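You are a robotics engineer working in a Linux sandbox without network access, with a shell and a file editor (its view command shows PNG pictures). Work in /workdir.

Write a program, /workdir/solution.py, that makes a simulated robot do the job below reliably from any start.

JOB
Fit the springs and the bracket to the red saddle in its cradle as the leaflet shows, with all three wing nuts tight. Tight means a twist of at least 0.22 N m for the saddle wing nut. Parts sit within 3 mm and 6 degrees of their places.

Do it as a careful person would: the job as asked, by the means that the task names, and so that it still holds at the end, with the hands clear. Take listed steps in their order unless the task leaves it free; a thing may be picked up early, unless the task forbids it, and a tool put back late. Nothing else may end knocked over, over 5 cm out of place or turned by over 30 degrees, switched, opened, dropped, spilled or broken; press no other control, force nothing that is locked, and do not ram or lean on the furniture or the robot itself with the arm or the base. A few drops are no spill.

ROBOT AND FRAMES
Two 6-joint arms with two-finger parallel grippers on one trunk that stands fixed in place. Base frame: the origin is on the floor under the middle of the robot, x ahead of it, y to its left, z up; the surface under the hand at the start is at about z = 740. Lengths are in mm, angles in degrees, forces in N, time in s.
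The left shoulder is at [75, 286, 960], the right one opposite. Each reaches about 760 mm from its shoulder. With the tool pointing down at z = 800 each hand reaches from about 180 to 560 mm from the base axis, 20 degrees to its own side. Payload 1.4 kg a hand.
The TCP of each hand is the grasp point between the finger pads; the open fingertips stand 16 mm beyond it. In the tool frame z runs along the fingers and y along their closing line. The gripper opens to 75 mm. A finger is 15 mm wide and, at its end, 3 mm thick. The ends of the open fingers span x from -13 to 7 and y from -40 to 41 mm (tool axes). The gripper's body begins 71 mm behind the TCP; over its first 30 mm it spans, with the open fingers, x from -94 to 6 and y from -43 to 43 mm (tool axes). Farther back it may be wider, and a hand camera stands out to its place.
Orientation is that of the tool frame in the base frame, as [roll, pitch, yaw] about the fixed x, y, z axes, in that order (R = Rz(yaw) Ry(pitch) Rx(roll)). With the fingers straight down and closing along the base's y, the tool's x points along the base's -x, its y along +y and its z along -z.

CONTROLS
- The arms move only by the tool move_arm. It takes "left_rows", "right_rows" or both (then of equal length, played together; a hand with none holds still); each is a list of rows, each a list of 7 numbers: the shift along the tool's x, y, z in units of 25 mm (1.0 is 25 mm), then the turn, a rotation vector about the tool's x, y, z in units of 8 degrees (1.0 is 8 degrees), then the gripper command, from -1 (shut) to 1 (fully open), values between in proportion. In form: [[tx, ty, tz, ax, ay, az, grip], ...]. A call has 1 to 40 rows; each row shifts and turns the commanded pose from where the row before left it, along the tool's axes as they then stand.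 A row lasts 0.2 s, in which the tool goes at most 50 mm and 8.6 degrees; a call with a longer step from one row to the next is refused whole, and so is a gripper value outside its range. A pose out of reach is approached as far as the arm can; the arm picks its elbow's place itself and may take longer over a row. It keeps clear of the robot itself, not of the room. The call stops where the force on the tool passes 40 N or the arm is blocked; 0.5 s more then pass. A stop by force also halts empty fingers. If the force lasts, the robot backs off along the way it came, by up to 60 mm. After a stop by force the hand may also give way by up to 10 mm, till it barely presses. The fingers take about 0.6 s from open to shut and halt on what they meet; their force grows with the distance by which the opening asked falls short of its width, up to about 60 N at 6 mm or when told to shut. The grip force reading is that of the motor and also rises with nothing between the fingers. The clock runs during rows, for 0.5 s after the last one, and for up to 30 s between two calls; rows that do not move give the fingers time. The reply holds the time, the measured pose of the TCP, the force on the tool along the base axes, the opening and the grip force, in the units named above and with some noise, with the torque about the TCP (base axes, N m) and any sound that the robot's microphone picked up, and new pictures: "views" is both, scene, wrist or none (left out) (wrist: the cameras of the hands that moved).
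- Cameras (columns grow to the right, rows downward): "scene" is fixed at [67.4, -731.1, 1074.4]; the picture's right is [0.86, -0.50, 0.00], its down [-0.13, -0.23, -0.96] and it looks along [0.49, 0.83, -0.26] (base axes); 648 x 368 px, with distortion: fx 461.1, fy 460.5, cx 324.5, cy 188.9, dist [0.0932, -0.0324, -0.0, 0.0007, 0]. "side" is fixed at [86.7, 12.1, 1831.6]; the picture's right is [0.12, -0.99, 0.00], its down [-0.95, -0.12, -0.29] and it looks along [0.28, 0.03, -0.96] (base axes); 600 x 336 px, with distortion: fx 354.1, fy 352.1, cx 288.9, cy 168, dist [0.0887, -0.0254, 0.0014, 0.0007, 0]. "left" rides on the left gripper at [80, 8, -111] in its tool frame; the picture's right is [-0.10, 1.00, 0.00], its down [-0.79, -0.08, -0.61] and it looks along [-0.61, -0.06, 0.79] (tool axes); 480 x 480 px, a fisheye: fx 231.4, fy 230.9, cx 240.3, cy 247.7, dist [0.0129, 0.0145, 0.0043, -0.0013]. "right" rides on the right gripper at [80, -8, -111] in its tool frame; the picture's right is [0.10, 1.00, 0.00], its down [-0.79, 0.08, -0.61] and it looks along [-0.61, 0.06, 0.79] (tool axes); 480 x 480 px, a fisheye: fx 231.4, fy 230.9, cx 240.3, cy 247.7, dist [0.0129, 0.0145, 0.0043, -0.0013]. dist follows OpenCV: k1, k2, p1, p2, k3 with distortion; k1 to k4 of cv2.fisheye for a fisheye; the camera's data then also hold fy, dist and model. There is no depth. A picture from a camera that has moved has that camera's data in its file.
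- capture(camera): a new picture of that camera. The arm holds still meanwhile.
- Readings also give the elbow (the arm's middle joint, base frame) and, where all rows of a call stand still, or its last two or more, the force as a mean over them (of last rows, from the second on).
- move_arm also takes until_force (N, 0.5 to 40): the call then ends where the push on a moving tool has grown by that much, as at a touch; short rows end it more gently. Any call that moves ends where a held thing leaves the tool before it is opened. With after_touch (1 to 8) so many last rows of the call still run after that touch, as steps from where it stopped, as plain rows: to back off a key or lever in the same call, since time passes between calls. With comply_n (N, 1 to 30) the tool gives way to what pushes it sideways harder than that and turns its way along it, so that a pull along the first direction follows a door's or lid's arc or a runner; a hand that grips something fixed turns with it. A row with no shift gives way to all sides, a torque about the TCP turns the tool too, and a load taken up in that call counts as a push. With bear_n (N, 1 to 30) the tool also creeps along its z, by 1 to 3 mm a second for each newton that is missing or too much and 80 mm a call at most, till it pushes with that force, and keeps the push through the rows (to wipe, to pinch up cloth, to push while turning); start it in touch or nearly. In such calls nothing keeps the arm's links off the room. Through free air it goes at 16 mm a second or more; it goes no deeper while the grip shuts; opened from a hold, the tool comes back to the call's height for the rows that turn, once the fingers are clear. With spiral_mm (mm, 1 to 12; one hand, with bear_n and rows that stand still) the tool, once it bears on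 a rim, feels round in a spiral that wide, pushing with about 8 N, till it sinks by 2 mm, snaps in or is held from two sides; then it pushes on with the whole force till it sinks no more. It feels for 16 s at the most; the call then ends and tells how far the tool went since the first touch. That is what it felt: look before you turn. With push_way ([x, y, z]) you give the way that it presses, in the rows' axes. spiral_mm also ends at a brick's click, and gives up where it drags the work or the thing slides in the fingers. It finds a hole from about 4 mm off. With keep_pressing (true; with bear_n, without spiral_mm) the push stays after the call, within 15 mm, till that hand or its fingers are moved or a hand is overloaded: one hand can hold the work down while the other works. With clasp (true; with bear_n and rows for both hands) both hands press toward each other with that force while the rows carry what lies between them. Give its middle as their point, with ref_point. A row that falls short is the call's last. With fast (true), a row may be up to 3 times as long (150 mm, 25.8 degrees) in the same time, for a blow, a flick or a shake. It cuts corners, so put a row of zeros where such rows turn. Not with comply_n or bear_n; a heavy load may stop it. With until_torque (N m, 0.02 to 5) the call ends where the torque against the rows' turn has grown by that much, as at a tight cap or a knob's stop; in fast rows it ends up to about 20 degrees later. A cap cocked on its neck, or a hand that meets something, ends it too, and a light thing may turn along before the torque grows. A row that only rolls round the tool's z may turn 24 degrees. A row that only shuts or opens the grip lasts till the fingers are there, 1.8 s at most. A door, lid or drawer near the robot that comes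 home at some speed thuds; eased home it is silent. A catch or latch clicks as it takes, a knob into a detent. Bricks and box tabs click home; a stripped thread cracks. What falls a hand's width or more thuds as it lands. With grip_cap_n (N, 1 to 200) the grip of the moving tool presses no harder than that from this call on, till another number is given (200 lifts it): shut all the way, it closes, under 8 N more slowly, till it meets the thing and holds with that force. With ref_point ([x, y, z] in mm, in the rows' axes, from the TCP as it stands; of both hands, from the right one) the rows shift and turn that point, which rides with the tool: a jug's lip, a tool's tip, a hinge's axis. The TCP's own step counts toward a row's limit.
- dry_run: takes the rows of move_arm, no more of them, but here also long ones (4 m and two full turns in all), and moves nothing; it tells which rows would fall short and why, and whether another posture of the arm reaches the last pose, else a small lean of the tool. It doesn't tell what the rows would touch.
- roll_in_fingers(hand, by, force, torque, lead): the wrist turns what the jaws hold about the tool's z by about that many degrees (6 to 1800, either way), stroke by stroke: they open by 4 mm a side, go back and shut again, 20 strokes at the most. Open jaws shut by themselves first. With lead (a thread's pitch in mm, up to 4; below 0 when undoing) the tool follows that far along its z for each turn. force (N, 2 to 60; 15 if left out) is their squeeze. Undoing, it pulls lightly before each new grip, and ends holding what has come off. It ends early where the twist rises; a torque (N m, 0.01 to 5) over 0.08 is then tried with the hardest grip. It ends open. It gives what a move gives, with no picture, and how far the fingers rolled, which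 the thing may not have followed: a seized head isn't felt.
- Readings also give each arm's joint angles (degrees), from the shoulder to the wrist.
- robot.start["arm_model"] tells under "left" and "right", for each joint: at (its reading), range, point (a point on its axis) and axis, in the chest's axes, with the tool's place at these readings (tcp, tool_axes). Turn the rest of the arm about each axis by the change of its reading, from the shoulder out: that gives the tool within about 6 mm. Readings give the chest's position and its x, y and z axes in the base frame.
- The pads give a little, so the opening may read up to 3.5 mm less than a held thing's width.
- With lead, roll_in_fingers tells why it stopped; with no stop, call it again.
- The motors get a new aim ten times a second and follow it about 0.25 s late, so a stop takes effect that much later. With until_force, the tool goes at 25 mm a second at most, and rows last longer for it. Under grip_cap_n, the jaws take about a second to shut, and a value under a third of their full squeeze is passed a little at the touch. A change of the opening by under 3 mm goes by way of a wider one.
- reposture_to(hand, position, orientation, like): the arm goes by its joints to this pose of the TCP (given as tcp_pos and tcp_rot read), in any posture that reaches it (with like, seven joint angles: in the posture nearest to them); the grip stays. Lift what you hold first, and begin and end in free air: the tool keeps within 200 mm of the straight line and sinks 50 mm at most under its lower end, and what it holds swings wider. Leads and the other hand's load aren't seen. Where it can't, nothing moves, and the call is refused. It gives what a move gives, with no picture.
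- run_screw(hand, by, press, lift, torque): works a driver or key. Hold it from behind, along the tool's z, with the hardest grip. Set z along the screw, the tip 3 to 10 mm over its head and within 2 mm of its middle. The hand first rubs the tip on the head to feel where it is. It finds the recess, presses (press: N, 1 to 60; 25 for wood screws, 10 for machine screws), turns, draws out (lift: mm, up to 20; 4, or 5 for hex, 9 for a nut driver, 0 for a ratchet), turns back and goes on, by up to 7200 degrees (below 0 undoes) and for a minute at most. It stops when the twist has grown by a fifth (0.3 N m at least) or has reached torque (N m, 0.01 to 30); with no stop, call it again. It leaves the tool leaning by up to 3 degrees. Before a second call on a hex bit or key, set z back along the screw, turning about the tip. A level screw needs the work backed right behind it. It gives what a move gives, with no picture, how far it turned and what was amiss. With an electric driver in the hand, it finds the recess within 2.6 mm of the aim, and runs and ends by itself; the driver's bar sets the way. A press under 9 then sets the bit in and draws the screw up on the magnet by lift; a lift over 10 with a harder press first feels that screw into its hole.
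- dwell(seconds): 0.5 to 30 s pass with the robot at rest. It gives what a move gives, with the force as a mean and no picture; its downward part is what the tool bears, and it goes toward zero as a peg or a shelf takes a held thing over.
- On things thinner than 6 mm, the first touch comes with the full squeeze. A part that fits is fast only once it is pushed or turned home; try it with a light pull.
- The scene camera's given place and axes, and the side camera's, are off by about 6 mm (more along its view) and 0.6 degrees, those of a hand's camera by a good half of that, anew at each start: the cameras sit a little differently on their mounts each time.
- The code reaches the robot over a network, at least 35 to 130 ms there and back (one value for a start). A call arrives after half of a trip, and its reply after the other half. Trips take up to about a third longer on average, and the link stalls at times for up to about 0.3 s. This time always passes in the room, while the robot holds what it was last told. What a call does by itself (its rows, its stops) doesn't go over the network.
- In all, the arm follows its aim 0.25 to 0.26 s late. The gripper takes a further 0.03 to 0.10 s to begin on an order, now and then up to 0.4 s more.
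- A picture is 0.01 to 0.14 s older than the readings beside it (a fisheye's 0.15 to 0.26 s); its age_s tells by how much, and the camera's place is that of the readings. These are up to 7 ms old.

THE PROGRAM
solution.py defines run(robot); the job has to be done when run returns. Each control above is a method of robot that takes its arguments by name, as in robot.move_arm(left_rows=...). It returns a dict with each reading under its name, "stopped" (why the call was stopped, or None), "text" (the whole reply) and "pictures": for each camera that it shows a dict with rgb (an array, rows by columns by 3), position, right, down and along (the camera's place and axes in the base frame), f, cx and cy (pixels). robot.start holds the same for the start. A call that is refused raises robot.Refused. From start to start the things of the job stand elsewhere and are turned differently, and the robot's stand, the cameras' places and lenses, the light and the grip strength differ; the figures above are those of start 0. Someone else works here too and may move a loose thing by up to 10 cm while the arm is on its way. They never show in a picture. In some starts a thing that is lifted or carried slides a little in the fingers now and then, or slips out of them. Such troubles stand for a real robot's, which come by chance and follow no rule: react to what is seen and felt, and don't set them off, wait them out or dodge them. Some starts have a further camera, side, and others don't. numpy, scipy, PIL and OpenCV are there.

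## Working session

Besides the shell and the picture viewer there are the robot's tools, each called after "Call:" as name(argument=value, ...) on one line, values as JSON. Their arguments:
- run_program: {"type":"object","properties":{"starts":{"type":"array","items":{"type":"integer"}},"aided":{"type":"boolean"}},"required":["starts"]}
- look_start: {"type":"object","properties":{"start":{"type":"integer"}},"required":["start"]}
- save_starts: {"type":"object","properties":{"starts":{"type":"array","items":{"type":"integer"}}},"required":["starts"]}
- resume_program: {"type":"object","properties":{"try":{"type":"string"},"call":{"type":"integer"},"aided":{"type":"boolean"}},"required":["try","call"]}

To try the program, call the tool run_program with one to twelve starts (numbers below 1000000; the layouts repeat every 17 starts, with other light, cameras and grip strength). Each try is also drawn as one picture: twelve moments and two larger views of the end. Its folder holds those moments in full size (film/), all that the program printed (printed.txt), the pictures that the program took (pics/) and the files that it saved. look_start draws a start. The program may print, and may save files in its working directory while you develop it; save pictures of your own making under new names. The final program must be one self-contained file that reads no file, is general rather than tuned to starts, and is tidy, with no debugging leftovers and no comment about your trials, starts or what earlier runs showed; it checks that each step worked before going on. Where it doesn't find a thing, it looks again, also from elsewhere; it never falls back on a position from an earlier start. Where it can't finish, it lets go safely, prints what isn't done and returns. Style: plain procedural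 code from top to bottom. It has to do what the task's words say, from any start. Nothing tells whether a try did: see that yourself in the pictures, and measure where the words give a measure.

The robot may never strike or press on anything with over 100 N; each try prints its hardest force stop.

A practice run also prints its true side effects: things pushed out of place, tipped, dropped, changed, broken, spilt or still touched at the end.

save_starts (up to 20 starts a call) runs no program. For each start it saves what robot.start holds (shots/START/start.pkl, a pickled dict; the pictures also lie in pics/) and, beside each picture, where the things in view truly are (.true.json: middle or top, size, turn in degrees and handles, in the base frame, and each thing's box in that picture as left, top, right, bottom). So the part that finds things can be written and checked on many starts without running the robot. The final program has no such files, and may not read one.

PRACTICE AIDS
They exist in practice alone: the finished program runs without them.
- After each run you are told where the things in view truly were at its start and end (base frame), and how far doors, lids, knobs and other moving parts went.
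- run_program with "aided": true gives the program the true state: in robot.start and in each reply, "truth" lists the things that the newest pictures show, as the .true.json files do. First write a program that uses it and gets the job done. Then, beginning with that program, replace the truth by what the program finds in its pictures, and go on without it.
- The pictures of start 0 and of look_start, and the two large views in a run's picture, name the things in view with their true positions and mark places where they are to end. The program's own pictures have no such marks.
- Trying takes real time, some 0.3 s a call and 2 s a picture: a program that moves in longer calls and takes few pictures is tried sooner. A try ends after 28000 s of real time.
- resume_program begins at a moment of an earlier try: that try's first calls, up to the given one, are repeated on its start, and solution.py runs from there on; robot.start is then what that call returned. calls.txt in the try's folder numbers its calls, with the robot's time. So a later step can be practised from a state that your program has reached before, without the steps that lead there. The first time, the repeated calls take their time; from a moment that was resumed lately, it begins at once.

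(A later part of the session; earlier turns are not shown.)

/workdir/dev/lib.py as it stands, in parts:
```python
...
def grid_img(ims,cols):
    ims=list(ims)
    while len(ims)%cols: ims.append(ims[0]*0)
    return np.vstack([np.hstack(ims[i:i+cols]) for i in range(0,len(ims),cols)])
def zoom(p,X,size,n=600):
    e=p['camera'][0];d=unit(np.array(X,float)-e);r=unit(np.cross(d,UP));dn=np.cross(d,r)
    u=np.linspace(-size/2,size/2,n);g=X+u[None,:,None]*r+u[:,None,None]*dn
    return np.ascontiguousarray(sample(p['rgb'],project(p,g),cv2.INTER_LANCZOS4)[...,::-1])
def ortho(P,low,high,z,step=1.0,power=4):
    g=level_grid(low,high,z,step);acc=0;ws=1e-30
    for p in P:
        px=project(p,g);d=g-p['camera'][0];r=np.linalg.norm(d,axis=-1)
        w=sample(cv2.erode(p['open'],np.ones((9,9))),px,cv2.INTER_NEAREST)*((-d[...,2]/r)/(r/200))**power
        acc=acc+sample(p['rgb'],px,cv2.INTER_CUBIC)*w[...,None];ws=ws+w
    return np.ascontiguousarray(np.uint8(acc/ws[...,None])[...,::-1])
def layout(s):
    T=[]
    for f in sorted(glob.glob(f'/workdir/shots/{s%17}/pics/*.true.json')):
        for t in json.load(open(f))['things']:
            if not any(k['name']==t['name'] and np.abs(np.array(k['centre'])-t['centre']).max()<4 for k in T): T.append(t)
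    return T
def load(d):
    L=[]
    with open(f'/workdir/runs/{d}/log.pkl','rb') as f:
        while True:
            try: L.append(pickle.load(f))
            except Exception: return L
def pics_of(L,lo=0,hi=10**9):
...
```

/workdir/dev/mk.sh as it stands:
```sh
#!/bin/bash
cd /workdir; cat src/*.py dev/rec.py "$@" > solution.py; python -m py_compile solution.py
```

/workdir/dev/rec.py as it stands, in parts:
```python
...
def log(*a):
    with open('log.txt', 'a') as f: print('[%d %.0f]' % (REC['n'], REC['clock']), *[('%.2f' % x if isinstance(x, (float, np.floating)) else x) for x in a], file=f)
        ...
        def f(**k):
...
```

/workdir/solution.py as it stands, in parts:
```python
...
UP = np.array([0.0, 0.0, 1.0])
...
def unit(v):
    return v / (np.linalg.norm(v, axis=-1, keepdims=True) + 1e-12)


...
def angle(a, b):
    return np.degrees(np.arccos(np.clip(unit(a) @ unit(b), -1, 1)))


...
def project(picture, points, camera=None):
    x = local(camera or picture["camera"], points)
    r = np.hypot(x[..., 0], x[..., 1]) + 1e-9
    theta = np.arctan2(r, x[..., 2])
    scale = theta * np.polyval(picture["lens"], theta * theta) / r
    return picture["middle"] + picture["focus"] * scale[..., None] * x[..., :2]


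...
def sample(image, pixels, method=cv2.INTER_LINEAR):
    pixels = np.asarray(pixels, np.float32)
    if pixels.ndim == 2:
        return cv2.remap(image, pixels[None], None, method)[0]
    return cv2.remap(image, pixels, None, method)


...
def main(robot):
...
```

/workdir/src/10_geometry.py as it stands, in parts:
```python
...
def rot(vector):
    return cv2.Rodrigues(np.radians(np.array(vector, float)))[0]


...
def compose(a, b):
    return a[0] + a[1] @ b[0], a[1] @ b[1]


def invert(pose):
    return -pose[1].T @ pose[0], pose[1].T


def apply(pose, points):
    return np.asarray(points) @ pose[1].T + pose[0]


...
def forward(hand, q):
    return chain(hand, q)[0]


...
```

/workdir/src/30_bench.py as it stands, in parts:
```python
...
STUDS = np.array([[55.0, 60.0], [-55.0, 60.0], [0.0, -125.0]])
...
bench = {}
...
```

```bash
cd /workdir; head -50 runs/006_start18/log.txt | cut -c1-220; grep -h -e rough -e cal -e END runs/006_start*/log.txt; cat > dev/moved.py <<'E'
exec(open('dev/lib.py').read())
for d in sys.argv[1:]:
    L=load(d);T=layout(int(d.split('start')[1]));prev=None
    for e in L:
        if e['kind']=='pic':
            for t in e['truth']:
                if any(k['name']==t['name'] for k in T) and not any(k['name']==t['name'] and np.abs(np.array(k['centre'])-t['centre']).max()<2 for k in T):
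                    T.append(t);print(d,e['n'],e['hand'],t['name'],t['centre'],t['tilt'],'from',forward(prev['hand'],prev['q'])[0],prev['q'],'to',forward(e['hand'],e['q'])[0],e['q'])
            prev=e
E
python dev/moved.py 006_start17 006_start18 006_start24 006_start27
```

```text
[18 36] rough True 979 [516.25 140.29  -3.61] [0.   0.   1.24] 0.70
[50 94] STOPPED stopped in row 6 (left hand): the force on the tool passed its limit at 45 N (the readings are from after the stop); the commanded pose is now the measured one
[56 102] TEXT left hand out of reach, approached as far as the arm can: row 6 (row 6: the arm is stretched; short by 27.0 mm and 7.0 degrees)
[58 103] TEXT left hand out of reach, approached as far as the arm can: row 2 (row 2: the arm is stretched; short by 12.0 mm and 4.0 degrees)
[59 103] cal True 25.25 4899 [515.09 139.64   1.33] [-0.    0.    1.28] 0.60
[59 103] [-0.47 -0.37 -0.56  2.   -0.94 -5.35  0.    0.06  0.04  0.42  1.29  0.    0.18  0.02  0.    0.    0.08  0.05  2.69  0.54 -5.13 -0.04 -0.22 -0.16  6.54  4.45  0.15]
[59 103] [ 0.47 -0.64 -0.21 -0.05  0.97  3.59  0.    0.07  0.05  0.42  1.19  0.    0.15  0.02  0.    0.    0.09  0.06 -2.7  -1.57 -1.15 -0.15 -0.2  -0.27 -0.25 -3.1   2.62]
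[60 117] TEXT left hand out of reach, approached as far as the arm can: row 1 (row 1: the arm can't take that pose from this posture; short by 11.0 mm and 0.0 degrees)
[64 119] TEXT left hand out of reach, approached as far as the arm can: row 1 (row 1: the arm can't take that pose from this posture; short by 35.0 mm and 0.0 degrees)
[68 123] TEXT left hand out of reach, approached as far as the arm can: row 5 (row 5: the arm is stretched; short by 22.0 mm and 2.0 degrees)
[72 126] TEXT left hand out of reach, approached as far as the arm can: row 1 (row 1: the arm is stretched; short by 15.0 mm and 0.0 degrees)
[73 126] closeup saddle bracket [444.0, 466.0, 777.0] 0
[75 129] closeup saddle bracket [444.0, 466.0, 777.0] 0
[77 132] closeup saddle bracket [444.0, 466.0, 777.0] 0
[80 140] closeup saddle wing nut [360.0, -98.0, 755.0] 42
[82 143] closeup saddle wing nut [360.0, -98.0, 755.0] 42
[84 146] closeup saddle wing nut [360.0, -98.0, 755.0] 42
[86 149] closeup saddle wing nut [521.0, -257.0, 760.0] 0
[88 152] closeup saddle wing nut [521.0, -257.0, 760.0] 0
[90 155] closeup saddle wing nut [521.0, -257.0, 760.0] 0
[92 158] closeup rubber pad [357.0, -148.0, 751.0] 19
[94 161] closeup rubber pad [357.0, -148.0, 751.0] 19
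[96 164] closeup rubber pad [357.0, -148.0, 751.0] 19
[98 167] closeup spring cup [508.0, -313.0, 745.0] 0
[100 169] closeup spring cup [508.0, -313.0, 745.0] 0
[102 173] closeup spring cup [508.0, -313.0, 745.0] 0
[104 176] closeup coil spring [517.0, -115.0, 769.0] 0
[106 178] closeup coil spring [517.0, -115.0, 769.0] 0
[108 182] closeup coil spring [517.0, -115.0, 769.0] 0
[110 186] closeup nose spacer [503.0, -64.0, 759.0] 69
[112 188] closeup nose spacer [503.0, -64.0, 759.0] 69
[114 191] closeup nose spacer [503.0, -64.0, 759.0] 69
[116 194] closeup saddle washer [420.0, -111.0, 750.0] 0
[118 197] closeup saddle washer [420.0, -111.0, 750.0] 0
[120 200] closeup saddle washer [420.0, -111.0, 750.0] 0
[122 208] TEXT left hand out of reach, approached as far as the arm can: row 14 (row 14: the arm would meet the other arm; short by 12.0 mm and 1.0 degrees)
[122 208] sweep
[177 252] END real 327 s, pics 58
[18 37] rough True 1749 [465.71 189.39  -2.24] [-0.    0.    1.03] 0.73
[59 103] cal True 27.21 6481 [465.58 189.97   1.91] [0.   0.   0.79] 0.48
[177 264] END real 335 s, pics 58
[18 36] rough True 979 [516.25 140.29  -3.61] [0.   0.   1.24] 0.70
[59 103] cal True 25.25 4899 [515.09 139.64   1.33] [-0.    0.    1.28] 0.60
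[177 252] END real 327 s, pics 58
[18 36] rough True 1812 [412.52 241.28  -1.29] [-0.    0.    1.35] 0.80
[59 103] cal True 25.56 7376 [412.85 240.57   1.51] [-0.    0.    1.22] 0.58
[177 258] END real 326 s, pics 58
[18 37] rough True 1375 [360.71 239.13   2.62] [-0.    0.    0.58] 0.62
[59 103] cal True 27.14 6394 [362.52 239.99   2.95] [0.   0.   1.27] 0.61
[177 252] END real 315 s, pics 58
006_start17 106 right nose spacer [505.0, -244.0, 753.0] 90 from [ 475.1 -239.9  818. ] [ 8.01 66.32 42.53 83.31 -1.2  -2.34] to [ 485.1 -241.   783. ] [  8.28  29.14 125.47 -14.77   0.32  -2.46]
006_start17 108 right pedal block [398.0, -345.0, 752.0] 90 from [ 485.1 -241.   783. ] [  8.28  29.14 125.47 -14.77   0.32  -2.46] to [ 450.  -290.5  779.9] [ -6.92  27.3  126.87  -1.36  -7.27  54.06]
006_start17 114 right nose spacer [498.0, -246.0, 753.0] 90 from [ 551.2 -196.8  777.7] [ 12.19  41.79 102.12  -1.88   0.24  -2.77] to [ 539.8 -247.2  777.7] [ -0.19  41.69 101.54   8.63  -6.24  56.04]
006_start18 90 right spring cup [504.0, -315.0, 745.0] 0 from [ 580.5 -246.6  793.2] [  5.93  41.39 101.98  -7.1   -0.43  -2.44] to [ 534.6 -293.1  788.5] [-5.47 40.23 99.65 15.2  -5.36 56.55]
006_start18 90 right pedal block [491.0, -386.0, 777.0] 6 from [ 580.5 -246.6  793.2] [  5.93  41.39 101.98  -7.1   -0.43  -2.44] to [ 534.6 -293.1  788.5] [-5.47 40.23 99.65 15.2  -5.36 56.55]
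006_start18 98 right saddle wing nut [526.0, -262.0, 760.0] 0 from [ 383.2 -178.4  784.1] [ 11.34  20.35 135.65  -0.95  -7.3   52.3 ] to [ 555.5 -307.6  783.2] [-1.16 67.75 43.58 62.72 -1.44 -2.25]
006_start18 100 right spring cup [568.0, -335.0, 745.0] 0 from [ 555.5 -307.6  783.2] [-1.16 67.75 43.58 62.72 -1.44 -2.25] to [ 514.  -308.4  796.8] [ -0.94  30.21 120.13 -12.27  -0.3   -2.34]
006_start18 102 right pedal block [503.0, -431.0, 752.0] 90 from [ 514.  -308.4  796.8] [ -0.94  30.21 120.13 -12.27  -0.3   -2.34] to [ 506.8 -347.3  793.6] [-13.1   32.93 114.28   2.1   -6.42  56.75]
006_start18 114 right coil spring [485.0, -135.0, 769.0] 0 from [542.9 -42.8 799.5] [28.12 44.78 93.64 -1.95 -0.43 -2.67] to [513.4 -97.2 813.9] [17.85 38.26 98.82 12.36 -5.91 57.6 ]
006_start18 118 right coil spring [478.0, -141.0, 769.0] 0 from [469.5 -84.7 804.6] [27.7  67.72 39.92 74.6  -0.8  -2.69] to [475.9 -79.9 784.3] [ 28.05  34.44 118.24 -16.74  -0.28  -2.77]
006_start18 120 right coil spring [437.0, -170.0, 763.0] 90 from [475.9 -79.9 784.3] [ 28.05  34.44 118.24 -16.74  -0.28  -2.77] to [ 436.9 -133.   801.2] [ 14.95  26.3  124.26  -1.43  -9.81  55.67]
006_start24 45 left saddle bracket [401.0, 551.0, 777.0] 0 from [397.5 567.4 850.1] [ 49.39  36.41  90.35  42.31  17.69 -49.03] to [420.5 273.7 830.9] [-14.88  38.82  90.97  56.   -13.96  39.25]
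006_start24 118 right rubber pad [433.0, 13.0, 755.0] 0 from [368.9  27.8 786.5] [46.77 71.21 38.16 77.04  0.48  1.07] to [373.7  32.8 787.1] [ 47.43  31.91 123.47 -21.08   2.06   0.16]
006_start27 20 right rubber pad [250.0, -274.0, 747.0] 0 from [ 395.  -238.3  969.6] [10.19 10.74 94.44 59.92 -0.45  0.19] to [ 303.9 -189.7  817.7] [ 24.57  19.3  121.17  39.03   1.44   3.98]
006_start27 22 right rubber pad [238.0, -306.0, 746.0] 0 from [ 303.9 -189.7  817.7] [ 24.57  19.3  121.17  39.03   1.44   3.98] to [ 399.5 -225.8  830.4] [ 11.28  21.99 112.7   35.23 -12.85 -45.53]
```

```bash
cd /workdir && grep -h -e TEXT -e STOP runs/006_start{17,24,27}/log.txt | cut -c1-200; rm -f tmp/a.png; cat > tmp/b.py <<'E'
exec(open('dev/lib.py').read())
L=load('006_start18')
for e in L:
    if e['kind']=='move' and 46<=e['n']<=77: print(e['n'],e['hand'],e['q'],e['aim']-e['q'],forward(e['hand'],e['q'])[0],e['force'])
im=np.full((3*300,6*310,3),255,np.uint8)
for k,s in enumerate((17,24,27)):
    M=[e for e in load(f'006_start{s}') if e['kind']=='move' and e['n']>=122]
    A=np.array([e['aim'] for e in M]);Q=np.array([e['q'] for e in M]);Q=Q-A[0];A=A-A[0];print(Q[:32].mean(0)-A[:32].mean(0))
    for j in range(6):
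        pts=np.int32(np.c_[310*j+155+A[:,j]*70,300*k+150-Q[:,j]*70])
        cv2.line(im,(310*j+15,300*k+290),(310*j+295,300*k+10),(200,200,200))
        cv2.polylines(im,[pts],False,(255,0,0))
        for p in pts: cv2.circle(im,tuple(p),2,(0,0,255),-1)
cv2.imwrite('tmp/a.png',im)
E
python tmp/b.py
```

```text
[74 140] STOPPED stopped in row 7 (left hand): the arm was blocked; the commanded pose is now the measured one
[31 60] TEXT right hand out of reach, approached as far as the arm can: row 20 (row 20: the arm would meet the robot's body; short by 25.0 mm and 0.0 degrees)
[79 149] TEXT right hand out of reach, approached as far as the arm can: row 13 (row 13: joint 4 at its end (1 is at the shoulder); short by 29.0 mm and 4.0 degrees)
[85 158] TEXT right hand out of reach, approached as far as the arm can: row 11 (row 11: joint 4 at its end (1 is at the shoulder); short by 22.0 mm and 2.0 degrees)
[91 166] TEXT right hand out of reach, approached as far as the arm can: row 10 (row 10: joint 4 at its end (1 is at the shoulder); short by 30.0 mm and 8.0 degrees)
[109 190] TEXT right hand out of reach, approached as far as the arm can: row 12 (row 12: joint 4 at its end (1 is at the shoulder); short by 4.0 mm and 2.0 degrees)
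[115 198] TEXT right hand out of reach, approached as far as the arm can: row 11 (row 11: joint 4 at its end (1 is at the shoulder); short by 10.0 mm and 6.0 degrees)
[121 207] TEXT right hand out of reach, approached as far as the arm can: row 11 (row 11: joint 4 at its end (1 is at the shoulder); short by 20.0 mm and 1.0 degrees)
46 left [-12.62  48.83  70.96  37.15   0.07   4.4 ] [ 0.17  0.36  0.34 -0.13  0.42 -0.37] [563.2 190.6 825.9] [ 0.5 -0.5  0.1]
48 left [ -9.24  39.6   87.83  51.28  10.43 -23.21] [ 0.24  0.86  0.15  0.04  0.45 -0.47] [431.6 191.8 826.9] [-0.1  0.5  1.1]
50 left [ -7.56  67.55  38.88  85.52  11.47 -44.88] [0. 0. 0. 0. 0. 0.] [485.5 179.5 829.7] [-3.1  0.5 -0.5]
52 left [-41.84  71.94  24.69  79.13   1.56   2.15] [-0.31 -4.29 11.73 -5.55 -0.63  1.57] [427.  -32.5 830.3] [-1.7  1.5  0.2]
54 left [-43.87  60.95  46.82  50.72 -12.1   36.5 ] [-0.53 -2.52  5.78 -2.48 -0.19  1.48] [501.5 -40.5 842.6] [ 1.7 -1.5  1.2]
56 left [-47.75  74.65  17.37  58.87  -2.34  10.18] [-1.95 -3.47 12.49 -7.56  2.65 -6.27] [ 474.5 -134.6  850.6] [-0.1  0.4  0.6]
58 left [-46.65  75.07  15.93  59.34  -1.15   7.89] [ 12.28  -3.81  13.5  -17.31  13.86 -28.38] [ 480.1 -131.4  853.5] [-0.3  0.  -0.1]
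60 left [-47.36  75.04  13.7   63.04  -1.36   6.67] [ 34.63 -58.19  95.84 -51.56   0.96  -2.9 ] [ 468.83 -130.63  861.29] [ 0.4  0.5 -2. ]
62 left [-47.4   75.15  13.72  62.92  -1.33   6.72] [ 34.69 -57.24  95.1  -51.79   0.95  -2.93] [ 468.62 -131.12  860.18] [0.1 0.8 0.4]
64 left [-47.41  75.13  13.67  62.94  -1.34   6.71] [ 31.71 -53.59  91.63 -36.79   1.39  -3.25] [ 468.65 -131.25  860.65] [ 0.2 -0.2 -1.2]
66 left [-47.38  55.94  62.9   17.21  -1.22   6.9 ] [ 31.56 -35.36  58.09 -20.87   0.73  -3.25] [ 484.6 -148.4  839. ] [ 1.1 -3.1 -0.1]
68 left [-49.56  59.22  18.72  55.55  -1.12   7.18] [ 15.86 -32.13  80.34 -43.91   0.73  -3.41] [ 467.6 -164.7 1008. ] [-1.6  1.4  0. ]
70 left [-49.56  51.62  42.85  36.79  -1.     7.28] [ 15.85 -23.81  61.42 -36.1    0.46  -3.41] [ 473.6 -172.2  973.5] [ 2.6 -2.5  0.7]
72 left [-49.59  60.49  15.4   52.7   -0.96   7.33] [72.36  5.05 19.66 29.76  2.   -3.04] [ 476.9 -176.7 1024. ] [-1.   1.5  0. ]
74 left [-49.03  36.22 112.86 -66.12   1.87   8.11] [ 71.18 -23.16  19.27  56.9   -2.07  -4.03] [ 452.2 -150.5  979.9] [-0.2  0.4  0.8]
76 left [-57.55  30.56 114.28 -44.59  -7.11  76.32] [ 68.81 -16.72   8.46  61.64   2.69 -12.41] [ 420.4 -149.3  969.8] [-0.1  0.7  0.8]
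[ 0.42  0.09 -1.3   0.83 -0.3   0.56]
[ 0.1   0.46 -0.31  0.11  0.14  0.12]
[ 0.02  0.03 -0.13  0.34  0.01 -0.03]
```

View /workdir/tmp/a.png

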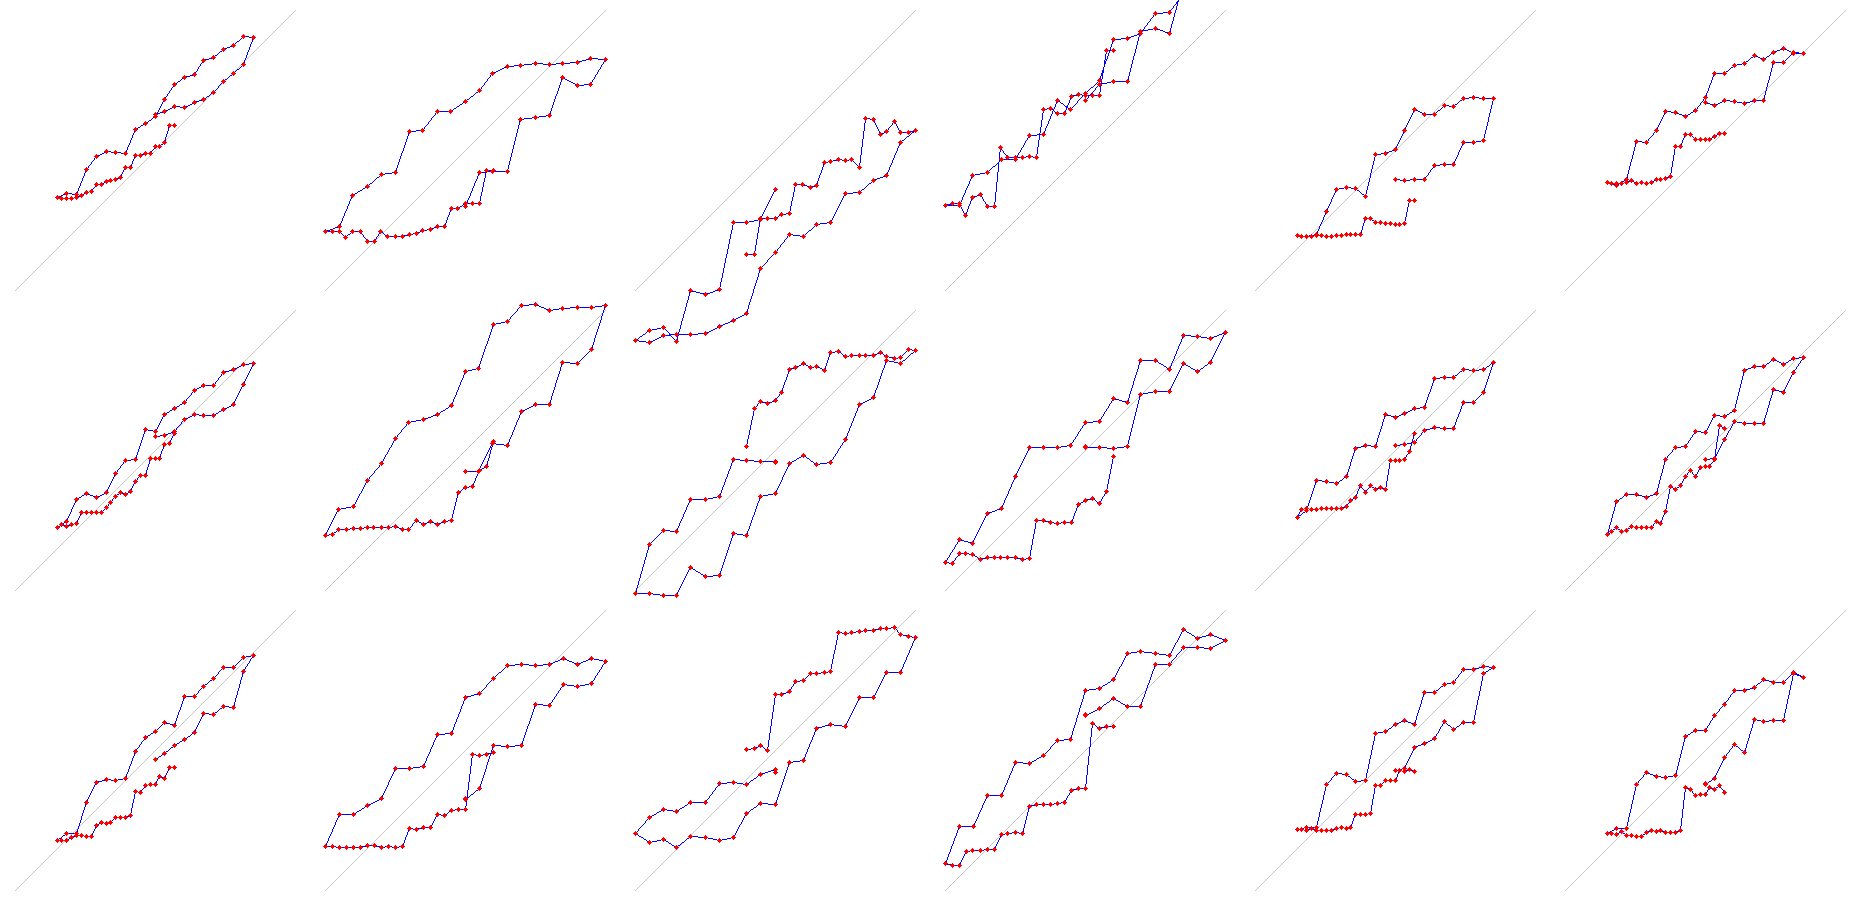

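```bash
cd /workdir && cat > tmp/b.py <<'E'
exec(open('dev/lib.py').read())
for k,s in enumerate((27,)):
    M=[e for e in load(f'006_start{s}') if e['kind']=='move' and e['n']>=122]
    for a,e in zip(M,M[1:]):
        A=forward('left',e['aim']);Q=forward('left',e['q']);A0=forward('left',a['aim']);Q0=forward('left',a['q'])
        print(e['n'],'dq',e['q']-a['q'],'lag',e['aim']-e['q'],'dA',(A[0]-A0[0]).round(1),'dP',(Q[0]-Q0[0]).round(1),e['force'],e['torque'])
E
python tmp/b.py
```

```text
123 dq [-0.   -0.01  0.04 -0.03 -0.   -0.  ] lag [ 0.14  0.7   0.29 -0.49  0.29  0.49] dA [0. 0. 0.] dP [-0.1 -0.  -0.1] [ 0.3 -0.6  1.6] [-0.01  0.03 -0.03]
124 dq [ 0.09  0.16 -0.06  0.1   0.03  0.08] lag [ 0.19  0.74  0.15 -0.39  0.4   0.55] dA [ 0.2  0.4 -0.2] dP [-0.2  0.5 -0.6] [0.  0.4 0.8] [-0.01  0.02  0.02]
125 dq [ 0.11  0.61 -0.15  0.14  0.3   0.3 ] lag [ 0.22  0.33  0.1  -0.33  0.24  0.39] dA [ 0.2  0.4 -0.2] dP [-0.6  0.1 -2.5] [ 1.6 -0.6 -0.2] [-0.01  0.03  0.02]
126 dq [ 0.09 -0.02  0.03 -0.11  0.06  0.18] lag [ 0.26  0.55 -0.13 -0.02  0.32  0.35] dA [ 0.2  0.4 -0.2] dP [ 0.4  0.4 -0. ] [-0.3 -0.6  0. ] [0.   0.04 0.02]
127 dq [ 0.09  0.01 -0.01 -0.    0.07 -0.1 ] lag [ 0.31  0.74 -0.32  0.18  0.4   0.59] dA [ 0.2  0.4 -0.2] dP [0.1 0.2 0. ] [-0.4 -0.8  0. ] [ 0.06 -0.03  0.  ]
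128 dq [ 0.28  0.58 -0.28  0.61  0.24  0.46] lag [ 0.17  0.35 -0.25 -0.22  0.3   0.27] dA [ 0.2  0.4 -0.2] dP [-1.5  1.5 -2. ] [ 0.5 -0.4 -0.1] [0.04 0.01 0.02]
129 dq [-0.02 -0.01  0.01 -0.   -0.1  -0.02] lag [ 0.33  0.56 -0.46 -0.02  0.54  0.43] dA [ 0.2  0.4 -0.2] dP [-0.   0.2  0. ] [-0.1 -0.5  0.6] [ 0.03 -0.01 -0.01]
130 dq [ 0.1   0.29 -0.13  0.24  0.1   0.01] lag [ 0.36  0.47 -0.52 -0.06  0.58  0.56] dA [ 0.2  0.4 -0.2] dP [-0.6  0.4 -1. ] [-2.5  0.4 -1.1] [-0.01  0.04  0.01]
131 dq [-0.   -0.02  0.02 -0.   -0.   -0.  ] lag [ 0.51  0.69 -0.75  0.14  0.72  0.7 ] dA [ 0.2  0.4 -0.2] dP [-0.1  0.   0. ] [-0.8  0.1  0.5] [0.06 0.02 0.06]
132 dq [ 0.51  0.05 -0.11 -0.01  0.7   0.68] lag [ 0.14  0.84 -0.83  0.35  0.17  0.16] dA [ 0.2  0.4 -0.2] dP [0.9 1.1 0.3] [-2.2  0.4 -0.4] [-0.04  0.02  0.03]
133 dq [ 0.23  0.31 -0.23  0.12  0.08 -0.06] lag [ 0.05  0.73 -0.81  0.43  0.23  0.37] dA [ 0.2  0.4 -0.2] dP [ 0.6  0.9 -0.6] [-1.2  0.  -0.1] [ 0.02 -0.04  0.  ]
134 dq [-0.03  0.04 -0.12  0.09  0.02  0.07] lag [-0.07  0.49 -0.48  0.15  0.07  0.16] dA [-0.2 -0.4  0.2] dP [ 0.3 -0.2  0.3] [-0.7 -0.3 -0.5] [0.   0.   0.04]
135 dq [-0.15 -0.08  0.04 -0.06 -0.04 -0.14] lag [-0.06  0.38 -0.32  0.   -0.03  0.16] dA [-0.2 -0.4  0.2] dP [ 0.  -0.8  0.3] [ 0.3 -0.2  1.2] [ 0.01 -0.01 -0.02]
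136 dq [-0.    0.08 -0.11  0.12 -0.   -0.  ] lag [-0.2   0.09 -0.01 -0.32 -0.17  0.02] dA [-0.2 -0.4  0.2] dP [-0.  0. -0.] [-1.3  0.2  0.4] [ 0.    0.02 -0.01]
137 dq [-0.15 -0.08  0.15 -0.37 -0.18  0.04] lag [-0.19 -0.02  0.04 -0.16 -0.13 -0.17] dA [-0.2 -0.4  0.2] dP [ 0.7 -0.4 -0.1] [-0.2  0.1 -0.3] [ 0.01  0.01 -0.01]
138 dq [-0.11 -0.01 -0.01  0.02 -0.03 -0.11] lag [-0.21 -0.21  0.25 -0.37 -0.24 -0.2 ] dA [-0.2 -0.4  0.2] dP [-0.1 -0.6  0.1] [0.7 0.  0.6] [ 0.   -0.01 -0.02]
139 dq [-0.14  0.01 -0.04  0.03 -0.11 -0.04] lag [-0.21 -0.42  0.49 -0.6  -0.27 -0.29] dA [-0.2 -0.4  0.2] dP [ 0.  -0.5  0.1] [ 1.  -0.1 -0.2] [-0.01  0.05 -0.01]
140 dq [-0.   -0.01  0.04 -0.03 -0.   -0.  ] lag [-0.35 -0.61  0.65 -0.77 -0.41 -0.43] dA [-0.2 -0.4  0.2] dP [-0.1 -0.  -0.1] [ 0.1 -0.4  0.1] [-0.03 -0.01 -0.02]
141 dq [-0.41 -0.2   0.34 -0.36 -0.46 -0.21] lag [-0.07 -0.61  0.51 -0.61 -0.09 -0.37] dA [-0.2 -0.4  0.2] dP [-0.5 -1.  -0.4] [ 1.3  0.7 -0.1] [-0.05  0.03 -0.02]
142 dq [ 0.03 -0.21  0.15 -0.14  0.05 -0.16] lag [-0.25 -0.6   0.56 -0.68 -0.28 -0.35] dA [-0.2 -0.4  0.2] dP [ 0.  -0.1  0.5] [0.9 0.  0.7] [0.03 0.03 0.  ]
143 dq [-0.12 -0.06 -0.02 -0.03 -0.06 -0.21] lag [-0.26 -0.75  0.78 -0.85 -0.36 -0.27] dA [-0.2 -0.4  0.2] dP [ 0.2 -0.7  0.4] [ 1.4  0.  -0.4] [ 0.02  0.02 -0.03]
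144 dq [-0.09 -0.5   0.61 -0.7  -0.1   0.01] lag [-0.31 -0.44  0.38 -0.35 -0.4  -0.42] dA [-0.2 -0.4  0.2] dP [-0.  -0.2  0.2] [ 0.9 -0.4  0.1] [-0.03  0.   -0.01]
145 dq [-0.19 -0.02  0.02 -0.01 -0.03 -0.09] lag [-0.26 -0.62  0.55 -0.54 -0.51 -0.47] dA [-0.2 -0.4  0.2] dP [-0.3 -1.   0. ] [ 0.1  0.3 -0.2] [-0.01 -0.02  0.02]
146 dq [-0.38 -0.45  0.46 -0.22 -0.68 -0.56] lag [-0.02 -0.37  0.29 -0.52  0.02 -0.06] dA [-0.2 -0.4  0.2] dP [-1.3 -0.3  0.3] [ 0.5  0.8 -0.3] [ 0.01  0.04 -0.02]
147 dq [-0.03 -0.03  0.05 -0.12 -0.01 -0.03] lag [-0.13 -0.54  0.44 -0.61 -0.11 -0.17] dA [-0.2 -0.4  0.2] dP [ 0.2 -0.2  0. ] [0.5 0.2 0.4] [ 0.01  0.01 -0.03]
148 dq [ 0.02 -0.   -0.02  0.02  0.11  0.02] lag [-0.28 -0.74  0.66 -0.83 -0.35 -0.32] dA [-0.2 -0.4  0.2] dP [-0.  -0.2  0.1] [0.6 0.1 0.1] [-0.01  0.03 -0.04]
149 dq [-0.05 -0.43  0.41 -0.48  0.01  0.05] lag [-0.37 -0.5   0.45 -0.55 -0.5  -0.51] dA [-0.2 -0.4  0.2] dP [ 0.1 -0.3  0.6] [ 0.4 -0.3 -0.5] [-0.04  0.02 -0.02]
150 dq [-0.28 -0.1   0.   -0.   -0.16 -0.17] lag [-0.23 -0.6   0.65 -0.75 -0.49 -0.48] dA [-0.2 -0.4  0.2] dP [-0.1 -1.2  0.5] [ 2.2 -1.  -0.1] [-0.01  0.02  0.01]
151 dq [-0.45 -0.11  0.36 -0.44 -0.61 -0.62] lag [ 0.08 -0.69  0.49 -0.51 -0.02 -0.  ] dA [-0.2 -0.4  0.2] dP [-0.4 -1.1 -0.8] [1.  1.1 0.2] [0.02 0.01 0.02]
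152 dq [0. 0. 0. 0. 0. 0.] lag [-0.06 -0.89  0.69 -0.71 -0.16 -0.14] dA [-0.2 -0.4  0.2] dP [0. 0. 0.] [ 1.1 -0.4 -0.2] [-0.01  0.02  0.  ]
153 dq [-0.09 -0.47  0.5  -0.53 -0.04 -0.08] lag [-0.11 -0.62  0.39 -0.37 -0.26 -0.2 ] dA [-0.2 -0.4  0.2] dP [-0.2 -0.4  0.4] [ 1.9 -0.3  0.1] [ 0.02  0.06 -0.03]
154 dq [ 0.    0.01  0.01 -0.02  0.    0.  ] lag [-0.04 -0.53  0.27 -0.25 -0.19 -0.13] dA [ 0.1  0.2 -0.1] dP [ 0.  -0.  -0.1] [ 0.4 -0.6 -0.2] [0.03 0.03 0.  ]
155 dq [-0.   -0.02  0.02 -0.   -0.   -0.  ] lag [ 0.03 -0.41  0.15 -0.15 -0.12 -0.06] dA [ 0.1  0.2 -0.1] dP [-0.1  0.   0. ] [ 1.2 -0.3 -0.3] [-0.02  0.01 -0.02]
156 dq [ 0.04 -0.    0.11  0.2   0.02  0.04] lag [ 0.06 -0.3  -0.06 -0.24 -0.07 -0.02] dA [ 0.1  0.2 -0.1] dP [-1.4  0.5 -0.6] [-0.5 -1.1  0.1] [-0.04  0.    0.  ]
157 dq [ 0.04  0.   -0.03  0.03 -0.02 -0.06] lag [ 0.1  -0.2  -0.13 -0.17  0.02  0.11] dA [ 0.1  0.2 -0.1] dP [0.1 0.2 0.1] [-0.7  0.6  0.4] [ 0.02 -0.03  0.03]
158 dq [0. 0. 0. 0. 0. 0.] lag [ 0.17 -0.1  -0.23 -0.07  0.09  0.18] dA [ 0.1  0.2 -0.1] dP [0. 0. 0.] [-0.5 -0.3 -0.4] [0.03 0.01 0.02]
159 dq [-0.01  0.02 -0.03  0.   -0.   -0.01] lag [ 0.25 -0.03 -0.3   0.03  0.17  0.26] dA [ 0.1  0.2 -0.1] dP [ 0.1 -0.1 -0. ] [0.3 0.2 0. ] [-0.02 -0.05  0.03]
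160 dq [0. 0. 0. 0. 0. 0.] lag [ 0.32  0.07 -0.4   0.13  0.24  0.33] dA [ 0.1  0.2 -0.1] dP [0. 0. 0.] [-0.3 -0.6 -1.1] [ 0.   -0.03  0.03]
161 dq [ 0.16 -0.02 -0.    0.23  0.02  0.05] lag [ 0.23  0.19 -0.5   0.    0.29  0.35] dA [ 0.1  0.2 -0.1] dP [-0.7  1.   0. ] [-1.7  0.7 -1.1] [ 0.   -0.01  0.01]
162 dq [ 0.04  0.01 -0.01  0.    0.01  0.04] lag [ 0.26  0.28 -0.59  0.1   0.34  0.38] dA [ 0.1  0.2 -0.1] dP [0.1 0.2 0. ] [-1.7  0.2 -0.6] [ 0.01 -0.05  0.  ]
163 dq [-0.02 -0.01 -0.02  0.02 -0.01 -0.02] lag [ 0.35  0.39 -0.67  0.17  0.42  0.46] dA [ 0.1  0.2 -0.1] dP [-0.  -0.1  0.1] [-1.1  0.4 -0.6] [-0.02  0.01 -0.01]
164 dq [ 0.02  0.01  0.02 -0.02  0.01  0.02] lag [ 0.4   0.48 -0.79  0.3   0.48  0.52] dA [ 0.1  0.2 -0.1] dP [ 0.   0.1 -0.1] [-1.2  1.  -0.5] [-0.01  0.01  0.02]
165 dq [ 0.07  0.26 -0.56  0.39  0.19 -0.03] lag [ 0.4   0.32 -0.32  0.01  0.36  0.62] dA [ 0.1  0.2 -0.1] dP [ 1.3 -0.5  1. ] [-0.5  0.3 -0.4] [ 0.   -0.02  0.03]
166 dq [ 0.   -0.01 -0.01  0.02  0.    0.  ] lag [ 0.47  0.43 -0.41  0.08  0.43  0.69] dA [ 0.1  0.2 -0.1] dP [ 0.  -0.   0.1] [-0.6  0.3  0.1] [0.02 0.02 0.  ]
167 dq [ 0.    0.02 -0.02  0.    0.    0.  ] lag [ 0.54  0.51 -0.49  0.18  0.5   0.75] dA [ 0.1  0.2 -0.1] dP [0.1 0.  0. ] [-0.8  0.2  0. ] [ 0.01 -0.02 -0.02]
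168 dq [ 0.02 -0.    0.   -0.    0.01  0.02] lag [ 0.59  0.61 -0.59  0.28  0.56  0.81] dA [ 0.1  0.2 -0.1] dP [-0.   0.1 -0. ] [-1.6  0.2 -0.5] [-0.01  0.    0.02]
169 dq [ 0.35  0.19 -0.1   0.01  0.41  0.61] lag [ 0.31  0.53 -0.59  0.37  0.23  0.26] dA [ 0.1  0.2 -0.1] dP [ 0.5  1.1 -0.5] [-1.5 -0.4 -0.6] [ 0.03 -0.02  0.  ]
170 dq [-0.02 -0.01 -0.02  0.02 -0.01 -0.02] lag [ 0.4   0.63 -0.68  0.44  0.3   0.35] dA [ 0.1  0.2 -0.1] dP [ 0.  -0.1  0.1] [-1.2 -0.3 -1.3] [ 0.   -0.01  0.  ]
171 dq [ 0.11  0.07 -0.14  0.17  0.07 -0.09] lag [ 0.36  0.66 -0.64  0.37  0.3   0.5 ] dA [ 0.1  0.2 -0.1] dP [0.1 0.3 0.2] [-1.5  0.9  0.7] [ 0.02  0.   -0.03]
172 dq [ 0.    0.01 -0.04  0.03  0.    0.  ] lag [ 0.43  0.75 -0.7   0.45  0.37  0.57] dA [ 0.1  0.2 -0.1] dP [0.1 0.  0.1] [-1.8 -0.6 -0.1] [ 0.02 -0.05 -0.02]
173 dq [0. 0. 0. 0. 0. 0.] lag [ 0.5   0.85 -0.8   0.55  0.44  0.64] dA [ 0.1  0.2 -0.1] dP [0. 0. 0.] [-1.6  0.7 -0.8] [ 0.01 -0.03  0.01]
174 dq [ 0.11  0.78 -0.81  0.93  0.15  0.1 ] lag [ 0.45  0.17 -0.09 -0.28  0.36  0.61] dA [ 0.1  0.2 -0.1] dP [-0.1  0.3 -0.8] [-0.8  0.2 -0.4] [-0.05  0.01  0.01]
175 dq [-0.03 -0.01  0.08 -0.08 -0.01 -0.02] lag [ 0.55  0.28 -0.27 -0.1   0.44  0.7 ] dA [ 0.1  0.2 -0.1] dP [-0.2 -0.1 -0.3] [-0.6 -0.9 -0.4] [0.06 0.   0.01]
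176 dq [ 0.16  0.02 -0.04  0.03  0.02  0.05] lag [ 0.46  0.36 -0.33 -0.03  0.49  0.72] dA [ 0.1  0.2 -0.1] dP [0.3 0.8 0.1] [-1.   0.3 -0.1] [ 0.   -0.01  0.01]
177 dq [ 0.    0.02 -0.02  0.   -0.03 -0.09] lag [ 0.53  0.44 -0.4   0.07  0.59  0.88] dA [ 0.1  0.2 -0.1] dP [0.1 0.  0. ] [-0.8  0.2 -0.6] [-0.03 -0.02  0.01]
```

```bash
cd /workdir
rm -f tmp/a.png; cat > tmp/b.py <<'E'
exec(open('dev/lib.py').read())
ims=[]
PP=[p for s in (17,18,24,27) for p in pics_of(load(f'006_start{s}'),60)]
def best(name,f,n=1):
    C=[]
    for p in PP:
        for t in p['truth']:
            if t['name']==name:
                X=np.array(t['centre']);d=p['camera'][0]-X
                if sample(cv2.erode(p['open'],np.ones((31,31))),project(p,X[None]),0)[0]: C.append((np.linalg.norm(d)+f(t,unit(d)),len(C),p,X,t))
    for c,_,p,X,t in sorted(C)[:n]:
        d=p['camera'][0]-X;print(name,t['tilt'],t['yaw'],round(np.linalg.norm(d)),round(angle(d,UP)));ims.append(zoom(p,X,60,360))
side=lambda t,d:150*d[2]+3*t['tilt']
top=lambda t,d:-300*d[2]+3*t['tilt']
best('saddle wing nut',lambda t,d:side(t,d)+200*abs(d[0]*np.cos(np.radians(t['yaw']))+d[1]*np.sin(np.radians(t['yaw']))),2);best('saddle wing nut',top)
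for n in ('rubber pad','spring cup','coil spring','nose spacer','saddle washer'): best(n,side);best(n,top)
best('saddle wing nut',lambda t,d:-3*t['tilt'],2)
cv2.imwrite('tmp/a.png',grid_img(ims,5))
E
python tmp/b.py
```

```text
saddle wing nut 0 -103.0 150 74
saddle wing nut 0 -106.0 170 76
saddle wing nut 0 -105.0 111 14
rubber pad 0 -13.0 95 61
rubber pad 0 40.0 166 16
spring cup 0 108.0 99 62
spring cup 0 -114.0 148 15
coil spring 0 -111.0 120 67
coil spring 0 -111.0 123 31
nose spacer 0 117.0 175 71
nose spacer 0 9.0 198 31
saddle washer 0 -77.0 70 52
saddle washer 0 -77.0 125 7
saddle wing nut 42 -163.0 100 52
saddle wing nut 42 -163.0 134 17
```

View /workdir/tmp/a.png

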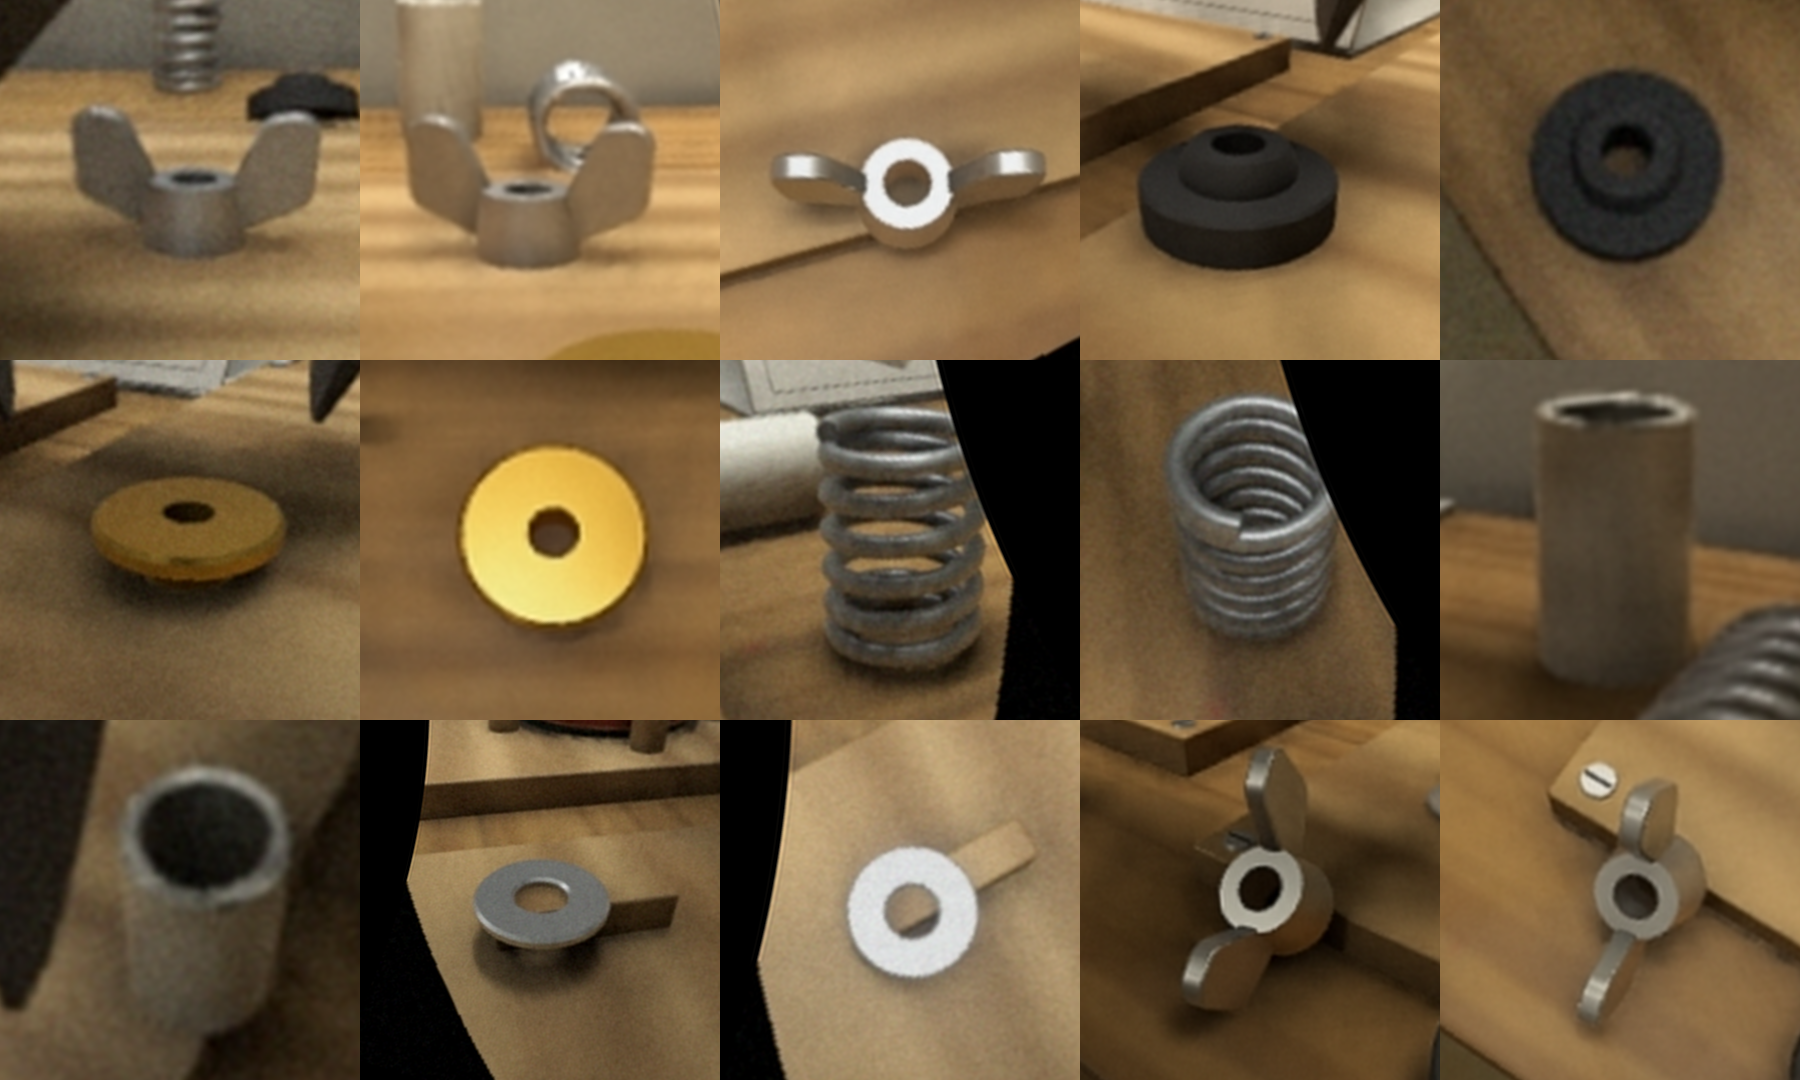

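```bash
cd /workdir && rm -f tmp/a.png
cat > tmp/b.py <<'E'
exec(open('dev/lib.py').read())
ims=[]
P=pics_of(load('006_start27'))
for p in P:
    if 59<p['n']<73 and len(ims)<6:
        X=apply(bench['frame'],[*STUDS[len(ims)//2],812]);print(p['n'],p['camera'][0]-X);ims.append(zoom(p,X,37.5,300))
t=[t for p in P for t in p['truth'] if t['name']=='saddle bracket'][0]
B=(np.array(t['centre'])*[1,1,0],rot([0,0,t['yaw']-90]))
Q=[dict(p,camera=compose(invert(B),p['camera'])) for p in P if p['hand']=='left']
o=ortho(Q,(-87.5,-137.5),(87.5,137.5),743,.25,8)
Q=[p for p in Q if 72<p['n']<79];print([p['camera'][0] for p in Q])
cv2.imwrite('tmp/a.png',np.vstack([np.hstack(ims),np.hstack([o,zoom(Q[1],np.array([0,-60,770]),175,700)])]))
E
python tmp/b.py
```

```text
61 [-191.76    0.39  129.25]
63 [-198.3     0.19  132.35]
65 [-112.82    0.46  127.76]
67 [-102.66    0.95   65.25]
69 [-133.75   80.57  102.94]
71 [-126.66   77.     78.8 ]
[array([-52.91,  74.95, 946.9 ]), array([-81.98, 118.17, 874.4 ]), array([-16.91, 107.52, 952.92])]
```

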